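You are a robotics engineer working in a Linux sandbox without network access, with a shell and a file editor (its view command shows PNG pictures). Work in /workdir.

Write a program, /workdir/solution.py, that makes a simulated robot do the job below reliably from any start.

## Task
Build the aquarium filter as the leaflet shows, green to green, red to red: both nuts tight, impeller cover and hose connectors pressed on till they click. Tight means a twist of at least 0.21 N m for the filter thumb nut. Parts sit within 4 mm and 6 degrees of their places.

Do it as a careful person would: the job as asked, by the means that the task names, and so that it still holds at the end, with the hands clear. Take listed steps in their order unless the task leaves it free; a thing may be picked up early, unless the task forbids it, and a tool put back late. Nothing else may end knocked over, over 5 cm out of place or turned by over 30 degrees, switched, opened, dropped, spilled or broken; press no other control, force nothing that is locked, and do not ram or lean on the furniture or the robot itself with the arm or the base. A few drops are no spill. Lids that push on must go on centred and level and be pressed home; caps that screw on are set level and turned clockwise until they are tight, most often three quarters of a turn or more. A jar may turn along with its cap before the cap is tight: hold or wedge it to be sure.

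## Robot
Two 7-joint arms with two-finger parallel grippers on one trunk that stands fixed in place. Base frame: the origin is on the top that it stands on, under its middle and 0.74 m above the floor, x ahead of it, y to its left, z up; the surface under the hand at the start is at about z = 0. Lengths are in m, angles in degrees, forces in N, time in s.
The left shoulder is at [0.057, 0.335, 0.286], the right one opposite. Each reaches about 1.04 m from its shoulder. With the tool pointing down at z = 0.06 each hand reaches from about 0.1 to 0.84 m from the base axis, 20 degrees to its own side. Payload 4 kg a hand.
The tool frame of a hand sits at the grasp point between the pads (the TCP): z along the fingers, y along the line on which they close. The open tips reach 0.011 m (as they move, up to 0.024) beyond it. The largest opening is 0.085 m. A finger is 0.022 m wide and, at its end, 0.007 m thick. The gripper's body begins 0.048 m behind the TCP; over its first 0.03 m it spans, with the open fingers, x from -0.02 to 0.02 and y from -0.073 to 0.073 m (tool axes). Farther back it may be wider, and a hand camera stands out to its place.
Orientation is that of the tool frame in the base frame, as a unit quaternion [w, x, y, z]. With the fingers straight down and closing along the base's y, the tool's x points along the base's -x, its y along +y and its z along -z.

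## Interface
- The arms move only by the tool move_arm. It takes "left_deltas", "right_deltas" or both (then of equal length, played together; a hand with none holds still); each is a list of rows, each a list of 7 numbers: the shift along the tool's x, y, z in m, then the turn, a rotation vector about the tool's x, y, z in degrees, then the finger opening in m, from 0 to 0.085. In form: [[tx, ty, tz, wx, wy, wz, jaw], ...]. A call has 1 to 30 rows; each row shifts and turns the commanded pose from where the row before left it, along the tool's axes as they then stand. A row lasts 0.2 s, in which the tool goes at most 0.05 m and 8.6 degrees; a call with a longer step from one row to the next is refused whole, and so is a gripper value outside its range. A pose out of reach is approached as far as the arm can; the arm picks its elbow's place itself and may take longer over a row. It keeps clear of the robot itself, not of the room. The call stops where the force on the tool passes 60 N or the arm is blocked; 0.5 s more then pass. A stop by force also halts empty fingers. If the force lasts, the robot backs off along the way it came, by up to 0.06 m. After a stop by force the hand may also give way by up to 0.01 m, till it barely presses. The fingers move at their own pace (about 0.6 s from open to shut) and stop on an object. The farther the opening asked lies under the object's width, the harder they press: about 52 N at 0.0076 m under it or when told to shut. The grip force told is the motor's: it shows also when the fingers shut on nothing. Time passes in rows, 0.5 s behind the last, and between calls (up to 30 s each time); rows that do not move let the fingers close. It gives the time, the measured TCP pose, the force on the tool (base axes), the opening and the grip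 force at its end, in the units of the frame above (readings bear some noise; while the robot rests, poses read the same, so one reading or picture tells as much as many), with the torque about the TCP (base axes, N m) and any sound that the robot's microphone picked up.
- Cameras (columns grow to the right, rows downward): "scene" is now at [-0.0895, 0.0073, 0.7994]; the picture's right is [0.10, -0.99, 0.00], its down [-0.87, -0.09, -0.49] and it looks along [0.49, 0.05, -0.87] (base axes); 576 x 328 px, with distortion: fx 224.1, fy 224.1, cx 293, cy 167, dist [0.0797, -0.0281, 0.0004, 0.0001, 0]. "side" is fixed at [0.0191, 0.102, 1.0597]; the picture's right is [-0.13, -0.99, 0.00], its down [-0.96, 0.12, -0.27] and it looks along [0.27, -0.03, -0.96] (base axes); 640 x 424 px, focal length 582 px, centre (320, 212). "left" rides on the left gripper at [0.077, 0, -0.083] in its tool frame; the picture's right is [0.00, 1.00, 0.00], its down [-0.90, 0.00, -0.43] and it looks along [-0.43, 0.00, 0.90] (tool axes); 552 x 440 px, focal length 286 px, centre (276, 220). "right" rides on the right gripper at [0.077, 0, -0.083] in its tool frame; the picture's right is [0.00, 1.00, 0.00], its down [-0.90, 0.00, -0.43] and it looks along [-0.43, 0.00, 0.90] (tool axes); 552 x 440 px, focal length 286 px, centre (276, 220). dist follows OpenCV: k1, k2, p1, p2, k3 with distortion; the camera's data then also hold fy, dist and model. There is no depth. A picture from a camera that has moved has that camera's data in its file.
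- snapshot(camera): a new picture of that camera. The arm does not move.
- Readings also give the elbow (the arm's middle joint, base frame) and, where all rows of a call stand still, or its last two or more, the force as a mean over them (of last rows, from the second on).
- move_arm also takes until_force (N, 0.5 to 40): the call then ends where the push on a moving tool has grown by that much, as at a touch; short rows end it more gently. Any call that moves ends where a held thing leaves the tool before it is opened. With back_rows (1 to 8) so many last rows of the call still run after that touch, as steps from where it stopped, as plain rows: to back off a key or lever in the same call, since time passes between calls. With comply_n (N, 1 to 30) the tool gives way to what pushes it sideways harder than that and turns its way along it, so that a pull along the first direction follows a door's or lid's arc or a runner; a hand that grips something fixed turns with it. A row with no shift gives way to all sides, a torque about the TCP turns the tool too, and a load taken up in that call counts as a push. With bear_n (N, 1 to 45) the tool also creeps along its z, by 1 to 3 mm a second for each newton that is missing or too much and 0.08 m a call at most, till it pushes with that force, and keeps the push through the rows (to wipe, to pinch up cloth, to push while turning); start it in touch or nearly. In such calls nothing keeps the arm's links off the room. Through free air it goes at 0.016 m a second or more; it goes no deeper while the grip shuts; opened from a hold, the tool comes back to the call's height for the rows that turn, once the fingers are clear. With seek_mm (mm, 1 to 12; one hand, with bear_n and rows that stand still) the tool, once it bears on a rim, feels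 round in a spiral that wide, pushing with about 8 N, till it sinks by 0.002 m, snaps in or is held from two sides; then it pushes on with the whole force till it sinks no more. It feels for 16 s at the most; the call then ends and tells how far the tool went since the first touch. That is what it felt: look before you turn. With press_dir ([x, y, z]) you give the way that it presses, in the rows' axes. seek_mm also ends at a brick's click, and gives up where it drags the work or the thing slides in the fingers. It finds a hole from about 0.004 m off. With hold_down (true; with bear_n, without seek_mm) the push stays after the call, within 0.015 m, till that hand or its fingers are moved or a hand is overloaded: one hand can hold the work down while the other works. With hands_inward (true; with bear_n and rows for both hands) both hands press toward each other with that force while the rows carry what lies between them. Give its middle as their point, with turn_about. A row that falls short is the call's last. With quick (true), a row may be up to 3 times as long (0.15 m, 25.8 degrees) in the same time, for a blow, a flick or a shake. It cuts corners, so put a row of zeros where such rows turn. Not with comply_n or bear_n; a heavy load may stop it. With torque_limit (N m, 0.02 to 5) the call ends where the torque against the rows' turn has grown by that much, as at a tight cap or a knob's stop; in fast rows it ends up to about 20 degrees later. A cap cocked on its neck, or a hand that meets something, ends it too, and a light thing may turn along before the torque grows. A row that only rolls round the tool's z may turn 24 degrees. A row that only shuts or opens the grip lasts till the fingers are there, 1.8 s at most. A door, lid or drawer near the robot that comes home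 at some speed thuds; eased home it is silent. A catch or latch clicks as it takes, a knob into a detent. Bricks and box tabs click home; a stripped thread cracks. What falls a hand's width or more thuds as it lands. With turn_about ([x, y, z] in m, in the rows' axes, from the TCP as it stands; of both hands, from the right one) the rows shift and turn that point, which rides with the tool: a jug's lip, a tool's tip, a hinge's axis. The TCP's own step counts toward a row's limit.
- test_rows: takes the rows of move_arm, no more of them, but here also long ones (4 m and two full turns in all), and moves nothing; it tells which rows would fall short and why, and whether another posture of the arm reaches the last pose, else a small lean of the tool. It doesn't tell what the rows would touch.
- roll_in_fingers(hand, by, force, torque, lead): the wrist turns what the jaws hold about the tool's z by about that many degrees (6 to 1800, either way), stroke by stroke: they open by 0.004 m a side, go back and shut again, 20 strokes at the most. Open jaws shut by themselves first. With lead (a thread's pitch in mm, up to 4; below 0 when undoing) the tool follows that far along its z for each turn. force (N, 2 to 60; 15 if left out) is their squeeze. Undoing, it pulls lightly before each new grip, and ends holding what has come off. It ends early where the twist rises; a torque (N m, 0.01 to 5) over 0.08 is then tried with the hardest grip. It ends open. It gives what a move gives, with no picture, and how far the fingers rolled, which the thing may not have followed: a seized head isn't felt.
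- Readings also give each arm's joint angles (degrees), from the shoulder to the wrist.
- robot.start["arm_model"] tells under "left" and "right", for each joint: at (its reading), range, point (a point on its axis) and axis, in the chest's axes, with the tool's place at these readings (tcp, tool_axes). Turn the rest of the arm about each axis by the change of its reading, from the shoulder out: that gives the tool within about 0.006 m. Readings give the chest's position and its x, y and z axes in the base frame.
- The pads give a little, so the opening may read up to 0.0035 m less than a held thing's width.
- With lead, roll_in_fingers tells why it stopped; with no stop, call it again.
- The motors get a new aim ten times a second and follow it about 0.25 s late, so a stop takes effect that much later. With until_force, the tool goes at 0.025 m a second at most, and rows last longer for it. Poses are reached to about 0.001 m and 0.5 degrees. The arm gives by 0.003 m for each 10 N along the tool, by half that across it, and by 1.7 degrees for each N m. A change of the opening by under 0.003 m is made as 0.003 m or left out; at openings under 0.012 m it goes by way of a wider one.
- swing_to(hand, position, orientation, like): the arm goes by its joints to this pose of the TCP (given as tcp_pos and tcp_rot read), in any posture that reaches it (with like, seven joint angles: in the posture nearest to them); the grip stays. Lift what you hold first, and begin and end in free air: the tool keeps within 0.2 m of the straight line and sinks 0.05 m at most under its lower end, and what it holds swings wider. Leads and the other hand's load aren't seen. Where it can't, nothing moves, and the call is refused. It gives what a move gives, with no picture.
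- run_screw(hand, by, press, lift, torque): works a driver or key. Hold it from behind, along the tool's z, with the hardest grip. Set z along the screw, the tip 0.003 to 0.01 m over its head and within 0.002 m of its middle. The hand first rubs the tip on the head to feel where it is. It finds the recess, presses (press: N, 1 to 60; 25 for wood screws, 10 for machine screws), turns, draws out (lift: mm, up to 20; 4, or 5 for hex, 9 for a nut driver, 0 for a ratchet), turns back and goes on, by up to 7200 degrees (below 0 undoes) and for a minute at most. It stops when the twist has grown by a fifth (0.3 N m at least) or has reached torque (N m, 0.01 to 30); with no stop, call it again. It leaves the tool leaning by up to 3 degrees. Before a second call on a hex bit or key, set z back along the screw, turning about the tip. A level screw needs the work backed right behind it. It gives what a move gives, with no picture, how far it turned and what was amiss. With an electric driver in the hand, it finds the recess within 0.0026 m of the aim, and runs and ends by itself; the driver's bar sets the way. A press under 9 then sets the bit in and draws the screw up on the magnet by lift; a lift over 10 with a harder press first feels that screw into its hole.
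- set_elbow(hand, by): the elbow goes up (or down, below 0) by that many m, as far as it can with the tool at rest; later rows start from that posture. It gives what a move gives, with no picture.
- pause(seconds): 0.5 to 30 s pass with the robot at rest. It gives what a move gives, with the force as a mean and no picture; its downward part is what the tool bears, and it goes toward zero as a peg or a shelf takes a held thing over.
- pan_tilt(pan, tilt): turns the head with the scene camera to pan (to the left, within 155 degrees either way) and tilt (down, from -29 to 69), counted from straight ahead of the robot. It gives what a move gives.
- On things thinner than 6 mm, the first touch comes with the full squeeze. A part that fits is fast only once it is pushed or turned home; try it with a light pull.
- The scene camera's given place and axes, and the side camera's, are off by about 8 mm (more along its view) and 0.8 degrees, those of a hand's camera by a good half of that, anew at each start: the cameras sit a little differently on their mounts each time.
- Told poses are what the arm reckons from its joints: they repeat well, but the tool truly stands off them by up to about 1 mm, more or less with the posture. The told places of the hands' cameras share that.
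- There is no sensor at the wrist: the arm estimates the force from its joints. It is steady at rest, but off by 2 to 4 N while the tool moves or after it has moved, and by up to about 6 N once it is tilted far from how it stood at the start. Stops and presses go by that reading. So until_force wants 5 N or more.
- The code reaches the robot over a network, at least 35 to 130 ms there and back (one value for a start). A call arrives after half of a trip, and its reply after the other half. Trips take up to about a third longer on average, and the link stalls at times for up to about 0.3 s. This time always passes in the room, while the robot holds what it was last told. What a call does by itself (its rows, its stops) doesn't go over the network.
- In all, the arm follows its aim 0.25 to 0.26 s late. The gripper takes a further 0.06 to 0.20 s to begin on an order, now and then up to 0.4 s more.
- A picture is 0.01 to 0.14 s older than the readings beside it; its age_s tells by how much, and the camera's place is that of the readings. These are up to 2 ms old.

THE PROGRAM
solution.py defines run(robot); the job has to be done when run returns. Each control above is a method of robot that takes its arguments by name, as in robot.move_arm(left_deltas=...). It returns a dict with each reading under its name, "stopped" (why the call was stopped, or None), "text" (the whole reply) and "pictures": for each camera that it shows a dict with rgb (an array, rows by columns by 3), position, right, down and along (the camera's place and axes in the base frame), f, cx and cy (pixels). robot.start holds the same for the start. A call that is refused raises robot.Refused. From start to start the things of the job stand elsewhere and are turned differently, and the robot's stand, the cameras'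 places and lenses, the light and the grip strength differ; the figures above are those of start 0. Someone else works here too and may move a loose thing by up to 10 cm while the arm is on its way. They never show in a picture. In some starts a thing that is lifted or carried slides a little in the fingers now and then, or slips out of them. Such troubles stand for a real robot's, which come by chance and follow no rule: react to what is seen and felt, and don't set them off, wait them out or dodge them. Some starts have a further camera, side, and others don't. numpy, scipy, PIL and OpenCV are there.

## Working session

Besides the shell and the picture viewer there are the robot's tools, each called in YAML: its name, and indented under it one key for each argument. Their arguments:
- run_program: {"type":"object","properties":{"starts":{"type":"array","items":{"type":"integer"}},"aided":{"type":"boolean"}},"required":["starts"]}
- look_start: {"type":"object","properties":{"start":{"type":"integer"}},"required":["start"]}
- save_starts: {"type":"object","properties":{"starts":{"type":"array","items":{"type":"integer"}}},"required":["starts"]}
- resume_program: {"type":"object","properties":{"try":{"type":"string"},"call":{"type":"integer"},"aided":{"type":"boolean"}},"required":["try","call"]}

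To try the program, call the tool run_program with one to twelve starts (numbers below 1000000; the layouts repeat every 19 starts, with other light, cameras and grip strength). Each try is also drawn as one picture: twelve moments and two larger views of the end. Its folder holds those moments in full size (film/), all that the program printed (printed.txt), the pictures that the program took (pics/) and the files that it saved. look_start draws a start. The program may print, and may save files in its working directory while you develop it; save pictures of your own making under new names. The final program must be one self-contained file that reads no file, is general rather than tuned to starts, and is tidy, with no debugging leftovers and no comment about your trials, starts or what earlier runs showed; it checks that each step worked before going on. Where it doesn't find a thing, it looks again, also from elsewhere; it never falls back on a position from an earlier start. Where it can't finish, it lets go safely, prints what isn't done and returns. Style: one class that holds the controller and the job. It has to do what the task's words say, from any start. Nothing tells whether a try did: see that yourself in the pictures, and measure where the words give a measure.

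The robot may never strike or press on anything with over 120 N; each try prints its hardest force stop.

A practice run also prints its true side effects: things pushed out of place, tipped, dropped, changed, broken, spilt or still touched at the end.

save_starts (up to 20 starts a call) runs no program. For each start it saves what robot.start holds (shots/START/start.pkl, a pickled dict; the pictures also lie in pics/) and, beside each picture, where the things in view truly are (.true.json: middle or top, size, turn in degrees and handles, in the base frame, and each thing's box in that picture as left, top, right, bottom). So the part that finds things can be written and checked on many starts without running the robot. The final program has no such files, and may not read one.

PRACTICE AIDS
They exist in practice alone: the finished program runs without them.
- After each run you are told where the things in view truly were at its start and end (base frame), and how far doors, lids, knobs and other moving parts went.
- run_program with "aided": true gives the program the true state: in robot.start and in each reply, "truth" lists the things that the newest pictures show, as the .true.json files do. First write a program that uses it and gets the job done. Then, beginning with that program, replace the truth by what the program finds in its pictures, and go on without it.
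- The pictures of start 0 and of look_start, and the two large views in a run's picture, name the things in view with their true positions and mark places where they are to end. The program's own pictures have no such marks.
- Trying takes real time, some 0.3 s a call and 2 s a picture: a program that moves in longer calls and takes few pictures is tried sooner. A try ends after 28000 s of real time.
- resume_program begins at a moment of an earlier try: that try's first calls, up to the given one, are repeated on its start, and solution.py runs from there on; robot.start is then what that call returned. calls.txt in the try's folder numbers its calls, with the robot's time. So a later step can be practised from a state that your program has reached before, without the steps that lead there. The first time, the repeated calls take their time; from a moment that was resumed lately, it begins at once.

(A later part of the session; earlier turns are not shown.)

run_program:
  starts: [1,2,3,4,5,6,8,11,12,13,16,17]
  aided: true

```text
start 1: the program ran to its end; ended at 182 s after 47 calls; force stops 0; side effects: none; picture: runs/005_start1/film.png
truly, at the start (base frame, m): filter case middle [0.291, 0.065, 0.06], turned -89.0 degrees; filter impeller middle [0.207, -0.013, 0.022], turned 136.0 degrees; filter grid middle [0.263, 0.361, 0.05], turned -81.0 degrees; filter grid middle [0.27, 0.317, 0.05], turned -81.0 degrees; black filter foam middle [0.405, 0.393, 0.045], turned 120.0 degrees; blue filter foam middle [0.398, 0.157, 0.045], turned 81.0 degrees; carbon cartridge middle [0.11, 0.106, 0.045], turned 49.0 degrees; filter lid middle [0.429, -0.031, 0.028], turned -95.0 degrees; impeller cover middle [0.322, -0.132, 0.017], turned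 176.0 degrees; filter thumb nut middle [0.115, -0.019, 0.009], turned 50.0 degrees; filter thumb nut middle [0.387, -0.227, 0.009], turned 167.0 degrees; green hose connector middle [0.053, -0.151, 0.011], turned -51.0 degrees; red hose connector middle [0.112, -0.081, 0.011], turned -179.0 degrees; fountain crown middle [0.385, 0.468, 0.01], turned -90.0 degrees; aquarium filter leaflet middle [0.633, 0.017, 0.133], turned -87.0 degrees; small fountain tier middle [0.405, 0.56, 0.017], turned -90.0 degrees
truly, at the end (base frame, m): filter case middle [0.291, 0.065, 0.06], turned -89.0 degrees; filter impeller middle [0.207, -0.013, 0.022], turned 136.0 degrees; filter grid middle [0.263, 0.361, 0.05], turned -81.0 degrees; filter grid middle [0.27, 0.317, 0.05], turned -81.0 degrees; black filter foam middle [0.405, 0.393, 0.045], turned 120.0 degrees; blue filter foam middle [0.398, 0.157, 0.045], turned 81.0 degrees; carbon cartridge middle [0.11, 0.106, 0.045], turned 49.0 degrees; filter lid middle [0.429, -0.031, 0.028], turned -95.0 degrees; impeller cover middle [0.322, -0.132, 0.017], turned 176.0 degrees; filter thumb nut middle [0.115, -0.019, 0.009], turned 50.0 degrees; filter thumb nut middle [0.387, -0.227, 0.009], turned 167.0 degrees; green hose connector middle [0.053, -0.151, 0.011], turned -51.0 degrees; red hose connector middle [0.112, -0.081, 0.011], turned -179.0 degrees; fountain tower middle [0.42, 0.67, 0.077], turned -90.0 degrees; large fountain tier middle [0.29, 0.65, 0.017], turned -90.0 degrees; medium fountain tier middle [0.28, 0.505, 0.017], turned -90.0 degrees

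start 2: the program ran to its end; ended at 161 s after 39 calls; force stops 0; side effects: none; picture: runs/005_start2/film.png
truly, at the start (base frame, m): filter case middle [0.059, -0.687, 0.06], turned 64.0 degrees; filter impeller middle [0.227, -0.084, 0.022], turned 83.0 degrees; filter grid middle [0.112, -0.142, 0.05], turned -78.0 degrees; filter grid middle [0.122, -0.186, 0.05], turned -78.0 degrees; black filter foam middle [0.329, -0.08, 0.045], turned -89.0 degrees; blue filter foam middle [0.505, -0.119, 0.045], turned 104.0 degrees; carbon cartridge middle [0.37, -0.295, 0.045], turned 76.0 degrees; filter lid middle [0.397, -0.518, 0.028], turned -94.0 degrees; impeller cover middle [0.176, -0.503, 0.017], turned 56.0 degrees; filter thumb nut middle [0.307, -0.602, 0.009], turned 50.0 degrees; filter thumb nut middle [0.247, -0.677, 0.009], turned -49.0 degrees; green hose connector middle [0.186, -0.413, 0.011], turned 161.0 degrees; red hose connector middle [0.433, -0.691, 0.011], turned -32.0 degrees; fountain crown middle [0.335, 0.018, 0.01], turned -90.0 degrees; aquarium filter leaflet middle [0.575, -0.4, 0.133], turned -91.0 degrees; small fountain tier middle [0.355, 0.11, 0.017], turned -90.0 degrees
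truly, at the end (base frame, m): filter case middle [0.059, -0.687, 0.06], turned 64.0 degrees; filter impeller middle [0.227, -0.084, 0.022], turned 83.0 degrees; filter grid middle [0.112, -0.142, 0.05], turned -78.0 degrees; filter grid middle [0.122, -0.186, 0.05], turned -78.0 degrees; black filter foam middle [0.329, -0.08, 0.045], turned -89.0 degrees; blue filter foam middle [0.505, -0.119, 0.045], turned 104.0 degrees; carbon cartridge middle [0.37, -0.295, 0.045], turned 76.0 degrees; filter lid middle [0.397, -0.518, 0.028], turned -94.0 degrees; impeller cover middle [0.176, -0.503, 0.017], turned 56.0 degrees; filter thumb nut middle [0.307, -0.602, 0.009], turned 50.0 degrees; filter thumb nut middle [0.247, -0.677, 0.009], turned -49.0 degrees; green hose connector middle [0.186, -0.413, 0.011], turned 161.0 degrees; red hose connector middle [0.433, -0.691, 0.011], turned -32.0 degrees; fountain basin middle [0.275, 0.575, 0.019], turned -90.0 degrees
no posture left [ 0.04102412 -0.67823258  0.22      ]
no posture left [ 0.0787267  -0.64655427  0.26      ]
no posture left [ 0.07697588 -0.69576742  0.22      ]
no posture left [ 0.0392733  -0.72744573  0.26      ]

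start 3: the program ran to its end; ended at 191 s after 47 calls; force stops 0; side effects: none; picture: runs/005_start3/film.png
truly, at the start (base frame, m): filter case middle [0.221, 0.061, 0.06], turned -26.0 degrees; filter impeller middle [0.485, 0.313, 0.022], turned 89.0 degrees; filter grid middle [0.221, 0.334, 0.05], turned -84.0 degrees; filter grid middle [0.226, 0.289, 0.05], turned -84.0 degrees; black filter foam middle [0.38, 0.303, 0.045], turned -95.0 degrees; blue filter foam middle [0.358, 0.196, 0.045], turned -100.0 degrees; carbon cartridge middle [0.477, 0.144, 0.045], turned 28.0 degrees; filter lid middle [0.453, -0.074, 0.028], turned -84.0 degrees; impeller cover middle [0.19, -0.099, 0.017], turned 43.0 degrees; filter thumb nut middle [0.267, -0.111, 0.009], turned 93.0 degrees; filter thumb nut middle [0.318, -0.092, 0.009], turned -2.0 degrees; green hose connector middle [0.157, -0.223, 0.011], turned 59.0 degrees; red hose connector middle [0.355, -0.318, 0.011], turned -43.0 degrees; aquarium filter leaflet middle [0.641, 0.057, 0.133], turned -91.0 degrees; drip stand middle [0.227, 0.285, 0.013], turned -84.0 degrees; fountain crown middle [0.385, 0.468, 0.01], turned -90.0 degrees
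truly, at the end (base frame, m): filter case middle [0.221, 0.061, 0.06], turned -26.0 degrees; filter impeller middle [0.485, 0.313, 0.022], turned 89.0 degrees; filter grid middle [0.221, 0.334, 0.05], turned -84.0 degrees; filter grid middle [0.226, 0.289, 0.05], turned -84.0 degrees; black filter foam middle [0.38, 0.303, 0.045], turned -95.0 degrees; blue filter foam middle [0.358, 0.196, 0.045], turned -100.0 degrees; carbon cartridge middle [0.477, 0.144, 0.045], turned 28.0 degrees; filter lid middle [0.453, -0.074, 0.028], turned -84.0 degrees; impeller cover middle [0.19, -0.099, 0.017], turned 43.0 degrees; filter thumb nut middle [0.267, -0.111, 0.009], turned 93.0 degrees; filter thumb nut middle [0.318, -0.092, 0.009], turned -2.0 degrees; green hose connector middle [0.157, -0.223, 0.011], turned 59.0 degrees; red hose connector middle [0.355, -0.318, 0.011], turned -43.0 degrees; fountain tower middle [0.42, 0.67, 0.077], turned -90.0 degrees; large fountain tier middle [0.29, 0.65, 0.017], turned -90.0 degrees; medium fountain tier middle [0.28, 0.505, 0.017], turned -90.0 degrees

start 4: the program ran to its end; ended at 178 s after 47 calls; force stops 0; side effects: none; picture: runs/005_start4/film.png
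truly, at the start (base frame, m): filter case middle [0.272, -0.103, 0.06], turned -91.0 degrees; filter impeller middle [0.298, 0.055, 0.012], turned 10.0 degrees; filter grid middle [0.248, 0.185, 0.05], turned -55.0 degrees; filter grid middle [0.273, 0.148, 0.05], turned -55.0 degrees; black filter foam middle [0.408, 0.116, 0.045], turned -159.0 degrees; blue filter foam middle [0.488, 0.031, 0.045], turned -165.0 degrees; carbon cartridge middle [0.396, 0.006, 0.045], turned 74.0 degrees; filter lid middle [0.444, -0.19, 0.028], turned -90.0 degrees; impeller cover middle [0.117, -0.234, 0.017], turned 139.0 degrees; filter thumb nut middle [0.337, -0.395, 0.009], turned -172.0 degrees; filter thumb nut middle [0.22, -0.336, 0.009], turned -156.0 degrees; green hose connector middle [0.422, -0.411, 0.012], turned -35.0 degrees; red hose connector middle [0.275, -0.464, 0.011], turned -24.0 degrees; aquarium filter leaflet middle [0.639, -0.115, 0.133], turned -91.0 degrees; drip stand middle [0.276, 0.144, 0.013], turned -55.0 degrees; mailer leaflet middle [0.861, -0.17, 0.133], turned 90.0 degrees
truly, at the end (base frame, m): filter case middle [0.272, -0.103, 0.06], turned -91.0 degrees; filter impeller middle [0.298, 0.055, 0.012], turned 10.0 degrees; filter grid middle [0.248, 0.185, 0.05], turned -55.0 degrees; filter grid middle [0.273, 0.148, 0.05], turned -55.0 degrees; black filter foam middle [0.408, 0.116, 0.045], turned -159.0 degrees; blue filter foam middle [0.488, 0.031, 0.045], turned -165.0 degrees; carbon cartridge middle [0.396, 0.006, 0.045], turned 74.0 degrees; filter lid middle [0.444, -0.19, 0.028], turned -90.0 degrees; impeller cover middle [0.117, -0.234, 0.017], turned 139.0 degrees; filter thumb nut middle [0.337, -0.395, 0.009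], turned -172.0 degrees; filter thumb nut middle [0.22, -0.336, 0.009], turned -156.0 degrees; green hose connector middle [0.422, -0.411, 0.012], turned -35.0 degrees; red hose connector middle [0.275, -0.464, 0.011], turned -24.0 degrees; fountain tower middle [0.42, 0.52, 0.077], turned -90.0 degrees; fountain motor base middle [0.32, 0.67, 0.051], turned -90.0 degrees; large fountain tier middle [0.29, 0.5, 0.017], turned -90.0 degrees

start 5: the program ran to its end; ended at 193 s after 47 calls; force stops 0; side effects: none; picture: runs/005_start5/film.png
truly, at the start (base frame, m): filter case middle [0.192, -0.03, 0.06], turned -82.0 degrees; filter impeller middle [0.021, 0.163, 0.022], turned -97.0 degrees; filter grid middle [0.218, 0.234, 0.05], turned -106.0 degrees; filter grid middle [0.206, 0.191, 0.05], turned -106.0 degrees; black filter foam middle [0.397, 0.202, 0.045], turned 110.0 degrees; blue filter foam middle [0.298, 0.34, 0.045], turned 121.0 degrees; carbon cartridge middle [0.321, 0.033, 0.045], turned -97.0 degrees; filter lid middle [0.352, -0.132, 0.028], turned -89.0 degrees; impeller cover middle [0.073, -0.12, 0.017], turned 111.0 degrees; filter thumb nut middle [0.175, -0.225, 0.009], turned 77.0 degrees; filter thumb nut middle [0.286, -0.303, 0.009], turned -136.0 degrees; green hose connector middle [0.064, -0.232, 0.011], turned -13.0 degrees; red hose connector middle [0.223, -0.317, 0.011], turned 170.0 degrees; aquarium filter leaflet middle [0.533, -0.06, 0.133], turned -88.0 degrees; drip stand middle [0.205, 0.187, 0.013], turned -106.0 degrees; mailer leaflet middle [0.761, -0.07, 0.133], turned 90.0 degrees
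truly, at the end (base frame, m): filter case middle [0.192, -0.03, 0.06], turned -82.0 degrees; filter impeller middle [0.021, 0.163, 0.022], turned -97.0 degrees; filter grid middle [0.218, 0.234, 0.05], turned -106.0 degrees; filter grid middle [0.206, 0.191, 0.05], turned -106.0 degrees; black filter foam middle [0.397, 0.202, 0.045], turned 110.0 degrees; blue filter foam middle [0.298, 0.34, 0.045], turned 121.0 degrees; carbon cartridge middle [0.321, 0.033, 0.045], turned -97.0 degrees; filter lid middle [0.352, -0.132, 0.028], turned -89.0 degrees; impeller cover middle [0.073, -0.12, 0.017], turned 111.0 degrees; filter thumb nut middle [0.175, -0.225, 0.009], turned 77.0 degrees; filter thumb nut middle [0.286, -0.303, 0.009], turned -136.0 degrees; green hose connector middle [0.064, -0.232, 0.011], turned -13.0 degrees; red hose connector middle [0.223, -0.317, 0.011], turned 170.0 degrees; fountain tower middle [0.32, 0.62, 0.077], turned -90.0 degrees; small fountain tier middle [0.305, 0.51, 0.017], turned -90.0 degrees; large fountain tier middle [0.19, 0.6, 0.017], turned -90.0 degrees

start 6: the program ran to its end; ended at 194 s after 47 calls; force stops 0; side effects: none; picture: runs/005_start6/film.png
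truly, at the start (base frame, m): filter case middle [0.298, -0.017, 0.06], turned -97.0 degrees; filter impeller middle [0.155, 0.107, 0.022], turned 110.0 degrees; filter grid middle [0.243, 0.319, 0.05], turned -102.0 degrees; filter grid middle [0.233, 0.275, 0.05], turned -102.0 degrees; black filter foam middle [0.464, 0.392, 0.045], turned 71.0 degrees; blue filter foam middle [0.397, 0.184, 0.045], turned -12.0 degrees; carbon cartridge middle [0.148, -0.015, 0.045], turned 120.0 degrees; filter lid middle [0.439, -0.056, 0.028], turned 89.0 degrees; impeller cover middle [0.06, -0.078, 0.017], turned -101.0 degrees; filter thumb nut middle [0.329, 0.142, 0.009], turned 4.0 degrees; filter thumb nut middle [0.308, -0.199, 0.009], turned 27.0 degrees; green hose connector middle [0.319, -0.266, 0.011], turned -160.0 degrees; red hose connector middle [0.367, -0.332, 0.011], turned 140.0 degrees; aquarium filter leaflet middle [0.625, -0.022, 0.133], turned -86.0 degrees; drip stand middle [0.232, 0.27, 0.013], turned -102.0 degrees; fountain crown middle [0.385, 0.418, 0.01], turned -90.0 degrees
truly, at the end (base frame, m): filter case middle [0.298, -0.017, 0.06], turned -97.0 degrees; filter impeller middle [0.155, 0.107, 0.022], turned 110.0 degrees; filter grid middle [0.243, 0.319, 0.05], turned -102.0 degrees; filter grid middle [0.233, 0.275, 0.05], turned -102.0 degrees; black filter foam middle [0.464, 0.392, 0.045], turned 71.0 degrees; blue filter foam middle [0.397, 0.184, 0.045], turned -12.0 degrees; carbon cartridge middle [0.148, -0.015, 0.045], turned 120.0 degrees; filter lid middle [0.439, -0.056, 0.028], turned 89.0 degrees; impeller cover middle [0.06, -0.078, 0.017], turned -101.0 degrees; filter thumb nut middle [0.329, 0.142, 0.009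], turned 4.0 degrees; filter thumb nut middle [0.308, -0.199, 0.009], turned 27.0 degrees; green hose connector middle [0.319, -0.266, 0.011], turned -160.0 degrees; red hose connector middle [0.367, -0.332, 0.011], turned 140.0 degrees; fountain tower middle [0.42, 0.62, 0.077], turned -90.0 degrees; large fountain tier middle [0.29, 0.6, 0.017], turned -90.0 degrees

start 8: the program ran to its end; ended at 193 s after 47 calls; force stops 0; side effects: none; picture: runs/005_start8/film.png
truly, at the start (base frame, m): filter case middle [0.177, -0.155, 0.06], turned -108.0 degrees; filter impeller middle [0.402, 0.121, 0.022], turned 111.0 degrees; filter grid middle [0.238, 0.185, 0.05], turned -86.0 degrees; filter grid middle [0.242, 0.14, 0.05], turned -86.0 degrees; black filter foam middle [0.115, 0.051, 0.045], turned -23.0 degrees; blue filter foam middle [0.399, -0.05, 0.045], turned 6.0 degrees; carbon cartridge middle [0.412, 0.194, 0.045], turned -78.0 degrees; filter lid middle [0.382, -0.266, 0.028], turned -79.0 degrees; impeller cover middle [0.14, -0.344, 0.017], turned 90.0 degrees; filter thumb nut middle [0.21, -0.33, 0.009], turned -49.0 degrees; filter thumb nut middle [0.264, -0.363, 0.009], turned -25.0 degrees; green hose connector middle [0.166, -0.449, 0.011], turned -124.0 degrees; red hose connector middle [0.292, -0.422, 0.011], turned -4.0 degrees; aquarium filter leaflet middle [0.579, -0.073, 0.133], turned -91.0 degrees
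truly, at the end (base frame, m): filter case middle [0.177, -0.155, 0.06], turned -108.0 degrees; filter impeller middle [0.402, 0.121, 0.022], turned 111.0 degrees; filter grid middle [0.238, 0.185, 0.05], turned -86.0 degrees; filter grid middle [0.242, 0.14, 0.05], turned -86.0 degrees; black filter foam middle [0.115, 0.051, 0.045], turned -23.0 degrees; blue filter foam middle [0.399, -0.05, 0.045], turned 6.0 degrees; carbon cartridge middle [0.412, 0.194, 0.045], turned -78.0 degrees; filter lid middle [0.382, -0.266, 0.028], turned -79.0 degrees; impeller cover middle [0.14, -0.344, 0.017], turned 90.0 degrees; filter thumb nut middle [0.21, -0.33, 0.009], turned -49.0 degrees; filter thumb nut middle [0.264, -0.363, 0.009], turned -25.0 degrees; green hose connector middle [0.166, -0.449, 0.011], turned -124.0 degrees; red hose connector middle [0.292, -0.422, 0.011], turned -4.0 degrees; fountain tower middle [0.37, 0.52, 0.077], turned -90.0 degrees; fountain motor base middle [0.27, 0.67, 0.051], turned -90.0 degrees

start 11: the program ran to its end; ended at 182 s after 47 calls; force stops 0; side effects: none; picture: runs/005_start11/film.png
truly, at the start (base frame, m): filter case middle [0.226, -0.046, 0.06], turned -93.0 degrees; filter impeller middle [0.076, -0.027, 0.022], turned -5.0 degrees; filter grid middle [0.18, 0.242, 0.05], turned -102.0 degrees; filter grid middle [0.171, 0.197, 0.05], turned -102.0 degrees; black filter foam middle [0.463, 0.295, 0.045], turned 113.0 degrees; blue filter foam middle [0.321, 0.191, 0.045], turned 37.0 degrees; carbon cartridge middle [0.089, -0.107, 0.045], turned -15.0 degrees; filter lid middle [0.367, -0.109, 0.028], turned 102.0 degrees; impeller cover middle [0.233, -0.347, 0.017],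 turned 178.0 degrees; filter thumb nut middle [0.108, -0.184, 0.009], turned 89.0 degrees; filter thumb nut middle [0.204, -0.251, 0.009], turned -95.0 degrees; green hose connector middle [0.139, -0.398, 0.011], turned -29.0 degrees; red hose connector middle [0.022, -0.208, 0.011], turned -93.0 degrees; aquarium filter leaflet middle [0.576, -0.054, 0.133], turned -87.0 degrees
truly, at the end (base frame, m): filter case middle [0.226, -0.046, 0.06], turned -93.0 degrees; filter impeller middle [0.076, -0.027, 0.022], turned -5.0 degrees; filter grid middle [0.18, 0.242, 0.05], turned -102.0 degrees; filter grid middle [0.171, 0.197, 0.05], turned -102.0 degrees; black filter foam middle [0.463, 0.295, 0.045], turned 113.0 degrees; blue filter foam middle [0.321, 0.191, 0.045], turned 37.0 degrees; carbon cartridge middle [0.089, -0.107, 0.045], turned -15.0 degrees; filter lid middle [0.367, -0.109, 0.028], turned 102.0 degrees; impeller cover middle [0.233, -0.347, 0.017], turned 178.0 degrees; filter thumb nut middle [0.108, -0.184, 0.009], turned 89.0 degrees; filter thumb nut middle [0.204, -0.251, 0.009], turned -95.0 degrees; green hose connector middle [0.139, -0.398, 0.011], turned -29.0 degrees; red hose connector middle [0.022, -0.208, 0.011], turned -93.0 degrees; fountain tower middle [0.37, 0.57, 0.077], turned -90.0 degrees; fountain motor base middle [0.27, 0.72, 0.051], turned -90.0 degrees; large fountain tier middle [0.24, 0.55, 0.017], turned -90.0 degrees

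start 12: the program ran to its end; ended at 202 s after 47 calls; force stops 0; side effects: none; picture: runs/005_start12/film.png
truly, at the start (base frame, m): filter case middle [0.209, 0.022, 0.06], turned 22.0 degrees; filter impeller middle [0.497, 0.188, 0.022], turned 75.0 degrees; filter grid middle [0.298, 0.338, 0.05], turned -115.0 degrees; filter grid middle [0.279, 0.298, 0.05], turned -115.0 degrees; black filter foam middle [0.473, 0.322, 0.045], turned 118.0 degrees; blue filter foam middle [0.444, 0.012, 0.045], turned 1.0 degrees; carbon cartridge middle [0.377, 0.155, 0.045], turned 94.0 degrees; filter lid middle [0.453, -0.236, 0.028], turned -97.0 degrees; impeller cover middle [0.245, -0.169, 0.017], turned 76.0 degrees; filter thumb nut middle [0.324, -0.258, 0.009], turned -107.0 degrees; filter thumb nut middle [0.332, -0.367, 0.009], turned 17.0 degrees; green hose connector middle [0.244, -0.3, 0.011], turned 51.0 degrees; red hose connector middle [0.147, -0.127, 0.011], turned -153.0 degrees; aquarium filter leaflet middle [0.635, 0.043, 0.133], turned -92.0 degrees; drip stand middle [0.277, 0.294, 0.013], turned -115.0 degrees; fountain crown middle [0.385, 0.468, 0.01], turned -90.0 degrees
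truly, at the end (base frame, m): filter case middle [0.209, 0.022, 0.06], turned 22.0 degrees; filter impeller middle [0.497, 0.188, 0.022], turned 75.0 degrees; filter grid middle [0.298, 0.338, 0.05], turned -115.0 degrees; filter grid middle [0.279, 0.298, 0.05], turned -115.0 degrees; black filter foam middle [0.473, 0.322, 0.045], turned 118.0 degrees; blue filter foam middle [0.444, 0.012, 0.045], turned 1.0 degrees; carbon cartridge middle [0.377, 0.155, 0.045], turned 94.0 degrees; filter lid middle [0.453, -0.236, 0.028], turned -97.0 degrees; impeller cover middle [0.245, -0.169, 0.017], turned 76.0 degrees; filter thumb nut middle [0.324, -0.258, 0.009], turned -107.0 degrees; filter thumb nut middle [0.332, -0.367, 0.009], turned 17.0 degrees; green hose connector middle [0.244, -0.3, 0.011], turned 51.0 degrees; red hose connector middle [0.147, -0.127, 0.011], turned -153.0 degrees; fountain tower middle [0.42, 0.67, 0.077], turned -90.0 degrees; large fountain tier middle [0.29, 0.65, 0.017], turned -90.0 degrees; medium fountain tier middle [0.28, 0.505, 0.017], turned -90.0 degrees

start 13: the program ran to its end; ended at 174 s after 47 calls; force stops 0; side effects: none; picture: runs/005_start13/film.png
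truly, at the start (base frame, m): filter case middle [0.286, -0.25, 0.06], turned -90.0 degrees; filter impeller middle [0.467, -0.103, 0.022], turned -131.0 degrees; filter grid middle [0.287, 0.025, 0.05], turned -95.0 degrees; filter grid middle [0.283, -0.02, 0.05], turned -95.0 degrees; black filter foam middle [0.406, -0.006, 0.045], turned -121.0 degrees; blue filter foam middle [0.139, 0.068, 0.045], turned 48.0 degrees; carbon cartridge middle [0.383, -0.13, 0.045], turned -154.0 degrees; filter lid middle [0.429, -0.356, 0.028], turned -81.0 degrees; filter thumb nut middle [0.16, -0.577, 0.009], turned 98.0 degrees; filter thumb nut middle [0.346, -0.661, 0.009], turned 82.0 degrees; green hose connector middle [0.177, -0.321, 0.011], turned -31.0 degrees; red hose connector middle [0.15, -0.252, 0.011], turned 120.0 degrees; aquarium filter leaflet middle [0.625, -0.241, 0.133], turned -95.0 degrees; drip stand middle [0.282, -0.024, 0.013], turned -95.0 degrees; fountain crown middle [0.385, 0.168, 0.01], turned -90.0 degrees
truly, at the end (base frame, m): filter case middle [0.286, -0.25, 0.06], turned -90.0 degrees; filter impeller middle [0.467, -0.103, 0.022], turned -131.0 degrees; filter grid middle [0.287, 0.025, 0.05], turned -95.0 degrees; filter grid middle [0.283, -0.02, 0.05], turned -95.0 degrees; black filter foam middle [0.406, -0.006, 0.045], turned -121.0 degrees; blue filter foam middle [0.139, 0.068, 0.045], turned 48.0 degrees; carbon cartridge middle [0.383, -0.13, 0.045], turned -154.0 degrees; filter lid middle [0.429, -0.356, 0.028], turned -81.0 degrees; impeller cover middle [0.16, -0.414, 0.017], turned -103.0 degrees; filter thumb nut middle [0.16, -0.577, 0.009], turned 98.0 degrees; filter thumb nut middle [0.346, -0.661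, 0.009], turned 82.0 degrees; green hose connector middle [0.177, -0.321, 0.011], turned -31.0 degrees; red hose connector middle [0.15, -0.252, 0.011], turned 120.0 degrees; fountain motor base middle [0.32, 0.52, 0.051], turned -90.0 degrees

start 16: the program ran to its end; ended at 195 s after 47 calls; force stops 0; side effects: none; picture: runs/005_start16/film.png
truly, at the start (base frame, m): filter case middle [0.226, -0.065, 0.06], turned -73.0 degrees; filter impeller middle [0.373, -0.013, 0.022], turned 45.0 degrees; filter grid middle [0.283, 0.254, 0.05], turned -89.0 degrees; filter grid middle [0.283, 0.209, 0.05], turned -89.0 degrees; black filter foam middle [0.431, 0.21, 0.045], turned -169.0 degrees; blue filter foam middle [0.086, 0.156, 0.045], turned 28.0 degrees; carbon cartridge middle [0.449, 0.067, 0.045], turned -112.0 degrees; filter lid middle [0.252, -0.41, 0.028], turned -180.0 degrees; impeller cover middle [0.27, -0.307, 0.017], turned -119.0 degrees; filter thumb nut middle [0.397, -0.232, 0.009], turned -128.0 degrees; filter thumb nut middle [0.205, -0.272, 0.009], turned 145.0 degrees; green hose connector middle [0.466, -0.064, 0.011], turned -31.0 degrees; red hose connector middle [0.463, -0.267, 0.011], turned -131.0 degrees; aquarium filter leaflet middle [0.635, -0.097, 0.133], turned -89.0 degrees; drip stand middle [0.283, 0.204, 0.013], turned -89.0 degrees; fountain crown middle [0.385, 0.368, 0.01], turned -90.0 degrees
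truly, at the end (base frame, m): filter case middle [0.226, -0.065, 0.06], turned -73.0 degrees; filter impeller middle [0.373, -0.013, 0.022], turned 45.0 degrees; filter grid middle [0.283, 0.254, 0.05], turned -89.0 degrees; filter grid middle [0.283, 0.209, 0.05], turned -89.0 degrees; black filter foam middle [0.431, 0.21, 0.045], turned -169.0 degrees; blue filter foam middle [0.086, 0.156, 0.045], turned 28.0 degrees; carbon cartridge middle [0.449, 0.067, 0.045], turned -112.0 degrees; filter lid middle [0.252, -0.41, 0.028], turned -180.0 degrees; impeller cover middle [0.27, -0.307, 0.017], turned -119.0 degrees; filter thumb nut middle [0.397, -0.232, 0.009], turned -128.0 degrees; filter thumb nut middle [0.205, -0.272, 0.009], turned 145.0 degrees; green hose connector middle [0.466, -0.064, 0.011], turned -31.0 degrees; red hose connector middle [0.463, -0.267, 0.011], turned -131.0 degrees; fountain tower middle [0.42, 0.57, 0.077], turned -90.0 degrees; fountain motor base middle [0.32, 0.72, 0.051], turned -90.0 degrees; large fountain tier middle [0.29, 0.55, 0.017], turned -90.0 degrees

start 17: the program ran to its end; ended at 200 s after 47 calls; force stops 0; side effects: none; picture: runs/005_start17/film.png
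truly, at the start (base frame, m): filter case middle [0.242, 0.049, 0.06], turned -4.0 degrees; filter impeller middle [0.361, 0.139, 0.022], turned -48.0 degrees; filter grid middle [0.202, 0.273, 0.05], turned -91.0 degrees; filter grid middle [0.202, 0.228, 0.05], turned -91.0 degrees; black filter foam middle [0.442, 0.214, 0.045], turned 115.0 degrees; blue filter foam middle [0.271, -0.098, 0.045], turned -90.0 degrees; carbon cartridge middle [0.191, -0.183, 0.045], turned -103.0 degrees; filter lid middle [0.46, -0.192, 0.028], turned -89.0 degrees; impeller cover middle [0.167, -0.251, 0.017], turned -15.0 degrees; filter thumb nut middle [0.27, -0.275, 0.009], turned 14.0 degrees; filter thumb nut middle [0.266, -0.352, 0.009], turned -159.0 degrees; green hose connector middle [0.177, -0.043, 0.011], turned -41.0 degrees; red hose connector middle [0.304, -0.198, 0.011], turned 175.0 degrees; aquarium filter leaflet middle [0.629, 0.009, 0.133], turned -92.0 degrees; drip stand middle [0.202, 0.223, 0.013], turned -91.0 degrees; fountain crown middle [0.385, 0.368, 0.01], turned -90.0 degrees
truly, at the end (base frame, m): filter case middle [0.242, 0.049, 0.06], turned -4.0 degrees; filter impeller middle [0.361, 0.139, 0.022], turned -48.0 degrees; filter grid middle [0.202, 0.273, 0.05], turned -91.0 degrees; filter grid middle [0.202, 0.228, 0.05], turned -91.0 degrees; black filter foam middle [0.442, 0.214, 0.045], turned 115.0 degrees; blue filter foam middle [0.271, -0.098, 0.045], turned -90.0 degrees; carbon cartridge middle [0.191, -0.183, 0.045], turned -103.0 degrees; filter lid middle [0.46, -0.192, 0.028], turned -89.0 degrees; impeller cover middle [0.167, -0.251, 0.017], turned -15.0 degrees; filter thumb nut middle [0.27, -0.275, 0.009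], turned 14.0 degrees; filter thumb nut middle [0.266, -0.352, 0.009], turned -159.0 degrees; green hose connector middle [0.177, -0.043, 0.011], turned -41.0 degrees; red hose connector middle [0.304, -0.198, 0.011], turned 175.0 degrees; fountain tower middle [0.42, 0.57, 0.077], turned -90.0 degrees; fountain motor base middle [0.32, 0.72, 0.051], turned -90.0 degrees; large fountain tier middle [0.29, 0.55, 0.017], turned -90.0 degrees
```

```bash
cd /workdir && ls -la . src tools dev runs && cat src/a_geometry.py
```

```text
.:
total 68
drwxr-xr-x 10 agent agent  4096 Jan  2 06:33 .
drwxr-xr-x 22 root  root   4096 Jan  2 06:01 ..
drwxr-xr-x  2 agent agent  4096 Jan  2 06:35 dev
drwxr-xr-x  2 agent agent  4096 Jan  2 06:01 pics
drwxr-xr-x 17 agent agent  4096 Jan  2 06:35 runs
drwxr-xr-x 21 agent agent  4096 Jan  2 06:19 shots
-rw-r--r--  1 agent agent 21655 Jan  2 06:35 solution.py
drwxr-xr-x  2 agent agent  4096 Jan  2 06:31 src
drwxr-xr-x  3 agent agent  4096 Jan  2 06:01 start0
drwxr-xr-x  2 agent agent  4096 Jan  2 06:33 tools
drwxr-xr-x  2 agent agent  4096 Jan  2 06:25 view

dev:
total 12
drwxr-xr-x  2 agent agent 4096 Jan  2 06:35 .
drwxr-xr-x 10 agent agent 4096 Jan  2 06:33 ..
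-rw-r--r--  1 agent agent 2407 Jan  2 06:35 collect.py

runs:
total 68
drwxr-xr-x 17 agent agent 4096 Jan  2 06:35 .
drwxr-xr-x 10 agent agent 4096 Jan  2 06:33 ..
drwxr-xr-x  4 agent agent 4096 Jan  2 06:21 002_start0
drwxr-xr-x  4 agent agent 4096 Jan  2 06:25 003_start0
drwxr-xr-x  4 agent agent 4096 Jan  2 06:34 004_start0
drwxr-xr-x  4 agent agent 4096 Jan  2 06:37 005_start1
drwxr-xr-x  4 agent agent 4096 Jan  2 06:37 005_start11
drwxr-xr-x  4 agent agent 4096 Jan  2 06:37 005_start12
drwxr-xr-x  4 agent agent 4096 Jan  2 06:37 005_start13
drwxr-xr-x  4 agent agent 4096 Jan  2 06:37 005_start16
drwxr-xr-x  4 agent agent 4096 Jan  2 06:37 005_start17
drwxr-xr-x  4 agent agent 4096 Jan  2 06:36 005_start2
drwxr-xr-x  4 agent agent 4096 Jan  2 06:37 005_start3
drwxr-xr-x  4 agent agent 4096 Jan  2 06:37 005_start4
drwxr-xr-x  4 agent agent 4096 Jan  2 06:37 005_start5
drwxr-xr-x  4 agent agent 4096 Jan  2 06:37 005_start6
drwxr-xr-x  4 agent agent 4096 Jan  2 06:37 005_start8

src:
total 32
drwxr-xr-x  2 agent agent 4096 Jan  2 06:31 .
drwxr-xr-x 10 agent agent 4096 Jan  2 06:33 ..
-rw-r--r--  1 agent agent 7074 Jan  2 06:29 a_geometry.py
-rw-r--r--  1 agent agent 2243 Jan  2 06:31 b_models.py
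-rw-r--r--  1 agent agent 6159 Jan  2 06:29 c_fit.py
-rw-r--r--  1 agent agent 3770 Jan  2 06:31 e_arm.py

tools:
total 43400
drwxr-xr-x  2 agent agent     4096 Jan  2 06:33 .
drwxr-xr-x 10 agent agent     4096 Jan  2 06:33 ..
-rw-r--r--  1 agent agent     4276 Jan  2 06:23 ba.py
-rw-r--r--  1 agent agent      337 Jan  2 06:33 build.py
-rw-r--r--  1 agent agent    19246 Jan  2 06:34 core.py
-rw-r--r--  1 agent agent     3346 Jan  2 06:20 explore_base.py
-rw-r--r--  1 agent agent 44356119 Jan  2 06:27 geo0.pkl
-rw-r--r--  1 agent agent     1429 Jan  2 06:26 geo0.py
-rw-r--r--  1 agent agent     4400 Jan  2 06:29 geo1.py
-rw-r--r--  1 agent agent      264 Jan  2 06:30 geo2.py
-rw-r--r--  1 agent agent     1151 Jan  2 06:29 lib.py
-rw-r--r--  1 agent agent      917 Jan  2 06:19 montage.py
-rw-r--r--  1 agent agent     1266 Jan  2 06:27 rect.py
-rw-r--r--  1 agent agent     1428 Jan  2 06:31 t_ik.py
-rw-r--r--  1 agent agent      777 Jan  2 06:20 truth.py
import itertools
import math
from types import SimpleNamespace as Record

import cv2
import numpy as np
from scipy.spatial.transform import Rotation

MM = 0.001
X, Y, Z = np.eye(3)


# ---------------------------------------------------------------- poses

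def turn(axis, degrees):
    """Pose that turns about an axis through the origin."""
    return pose(rotation=cv2.Rodrigues(np.asarray(axis, float) * math.radians(degrees))[0])


def pose(x=0.0, y=0.0, z=0.0, rotation=None):
    result = np.eye(4)
    result[:3, 3] = x, y, z
    if rotation is not None:
        result[:3, :3] = rotation
    return result


def inverse(frame):
    return pose(*(-frame[:3, 3] @ frame[:3, :3]), frame[:3, :3].T)


def carry(frame, points):
    return np.asarray(points) @ frame[:3, :3].T + frame[:3, 3]


def nudge(twist):
    """Pose for a small shift (m) and rotation vector (rad)."""
    return pose(*twist[:3], cv2.Rodrigues(np.array(twist[3:], float))[0])


def twist_of(frame):
    return np.r_[frame[:3, 3], Rotation.from_matrix(frame[:3, :3]).as_rotvec()]


def gap_between(first, second):
    """Distance (m) and angle (degrees) between two poses."""
    twist = twist_of(inverse(first) @ second)
    return np.linalg.norm(twist[:3]), math.degrees(np.linalg.norm(twist[3:]))


def heading(vector):
    return math.degrees(math.atan2(vector[1], vector[0]))


def angle(first, second):
    return math.degrees(math.atan2(np.linalg.norm(np.cross(first, second)), np.dot(first, second)))


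# ---------------------------------------------------------------- shapes (sizes in mm)

def span(size):
    return np.array((-size, size) if np.isscalar(size) else size, float) * MM


def block(x, y, z, frame=np.eye(4), drawn=True):
    """Box; each extent is a range or a half size. Only drawn solids lend their edges to a fit."""
    ends = np.array([span(x), span(y), span(z)])
    return Record(frame=frame @ pose(*ends.mean(1)), half=np.diff(ends)[:, 0] / 2, radii=None, drawn=drawn)


def drum(z, radius, x=0, y=0, drawn=True):
    """Upright cylinder, or cone if two radii are given."""
    radii, ends = np.broadcast_to(np.array(radius, float) * MM, 2), span(z)
    half = np.array([radii.mean(), radii.mean(), (ends[1] - ends[0]) / 2])
    return Record(frame=pose(x * MM, y * MM, ends.mean()), half=half, radii=radii, drawn=drawn)


def ring(z, radius, x=0, y=0):
    """Circle on a level face: the rim of a hole or of a painted disc."""
    return drum((z, z), radius, x, y)


def outline(solid, step):
    """Points on a solid's edges, each with the normals of the two faces that meet there."""
    rows = []
    if solid.radii is None:
        for along, first, second in ((0, 1, 2), (1, 2, 0), (2, 0, 1)):
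            count = max(1, round(2 * solid.half[along] / step))
            places = np.outer((np.arange(count) + 0.5) * 2 / count - 1, np.eye(3)[along])
            for a, b in itertools.product((-1, 1), repeat=2):
                one, other = a * np.eye(3)[first], b * np.eye(3)[second]
                rows += [((place + one + other) * solid.half, one, other) for place in places]
    else:
        for side, radius in list(zip((-1, 1), solid.radii))[0 if solid.half[2] else 1:]:
            for phi in np.linspace(0, 2 * np.pi, max(12, round(2 * np.pi * radius / step)), endpoint=False):
                out = np.array([math.cos(phi), math.sin(phi), 0])
                rows.append((out * radius + side * solid.half[2] * Z, out, side * Z))
    rows = np.array(rows) @ solid.frame[:3, :3].T
    rows[:, 0] += solid.frame[:3, 3]
    return rows


def shape(*solids, step=2.0):
    """Union of solids with the sampled edges that show on it."""
    bodies = [solid for solid in solids if solid.half[2] > 0]
    made = Record(solids=solids, step=step * MM,
                  frames=np.array([inverse(solid.frame) for solid in bodies]),
                  halves=np.array([solid.half for solid in bodies]),
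                  round=np.array([solid.radii is not None for solid in bodies]))
    edges = [np.zeros((0, 3, 3))]
    for solid in solids:
        if solid.drawn:
            rows = outline(solid, made.step)
            if solid.half[2]:
                filled = sum(distance(made, rows[:, 0] + 0.3 * MM * (a * rows[:, 1] + b * rows[:, 2])) < 0
                             for a, b in ((1, 1), (1, -1), (-1, 1)))
                rows = rows[filled % 2 == 0]
            edges.append(rows)
    made.edges = np.concatenate(edges)
    made.corners = np.concatenate([carry(solid.frame, solid.half * list(itertools.product((-1, 1), repeat=3)))
                                   for solid in bodies])
    return made


def in_solids(form, points):
    """Points in the frame of each solid of a shape."""
    return points @ form.frames[:, :3, :3].transpose(0, 2, 1) + form.frames[:, None, :3, 3]


def distance(form, points):
    """Signed distance of points from a shape."""
    local = np.abs(in_solids(form, points))
    local[form.round, :, 0] = np.hypot(local[form.round, :, 0], local[form.round, :, 1])
    local[form.round, :, 1] = -1
    beyond = local - form.halves[:, None]
    return (np.linalg.norm(np.maximum(beyond, 0), axis=2) + np.minimum(beyond.max(2), 0)).min(0)


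def hidden(form, points, eye, swell):
    """Which points the shape, swollen by so much, hides from the eye."""
    start = in_solids(form, points)
    way = in_solids(form, eye[None]) - start + 1e-12
    half = np.maximum(form.halves + swell, 1e-6)[:, None]
    one, other = (-half - start) / way, (half - start) / way
    enter, leave = np.minimum(one, other), np.maximum(one, other)
    flat, drift = start[form.round, :, :2], way[form.round, :, :2]
    a, b = (drift ** 2).sum(2), (flat * drift).sum(2)
    root = np.sqrt(np.maximum(b ** 2 - a * ((flat ** 2).sum(2) - half[form.round, :, 0] ** 2), 0))
    enter[form.round, :, 0], leave[form.round, :, 0] = (-b - root) / a, (-b + root) / a
    return (np.maximum(enter.max(2), 0) < np.minimum(leave.min(2), 1)).any(0)


def edges_from(form, eye):
    """Edge points and their face normals that show from the eye, the sides of round solids included."""
    edges = [form.edges]
    for solid in form.solids:
        if solid.drawn and solid.radii is not None and solid.half[2] > form.step / 2:
            local = eye - solid.frame[:3, 3]
            spread = math.acos(min(1.0, solid.half[0] / (math.hypot(*local[:2]) + 1e-9)))
            count = max(1, round(2 * solid.half[2] / form.step))
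            share = (np.arange(count)[:, None] + 0.5) / count
            for phi in math.atan2(local[1], local[0]) + np.array([-spread, spread]):
                out = np.array([math.cos(phi), math.sin(phi), 0])
                low, high = (out * solid.radii[:, None] + np.outer((-1, 1), Z) * solid.half[2])
                points = solid.frame[:3, 3] + low + share * (high - low)
                normals = np.broadcast_to([out, np.cross(Z, out)], (count, 2, 3))
                edges.append(np.concatenate([points[:, None], normals], 1))
    edges = np.concatenate(edges)
    return edges[~hidden(form, edges[:, 0], eye, -0.25 * MM)]
```

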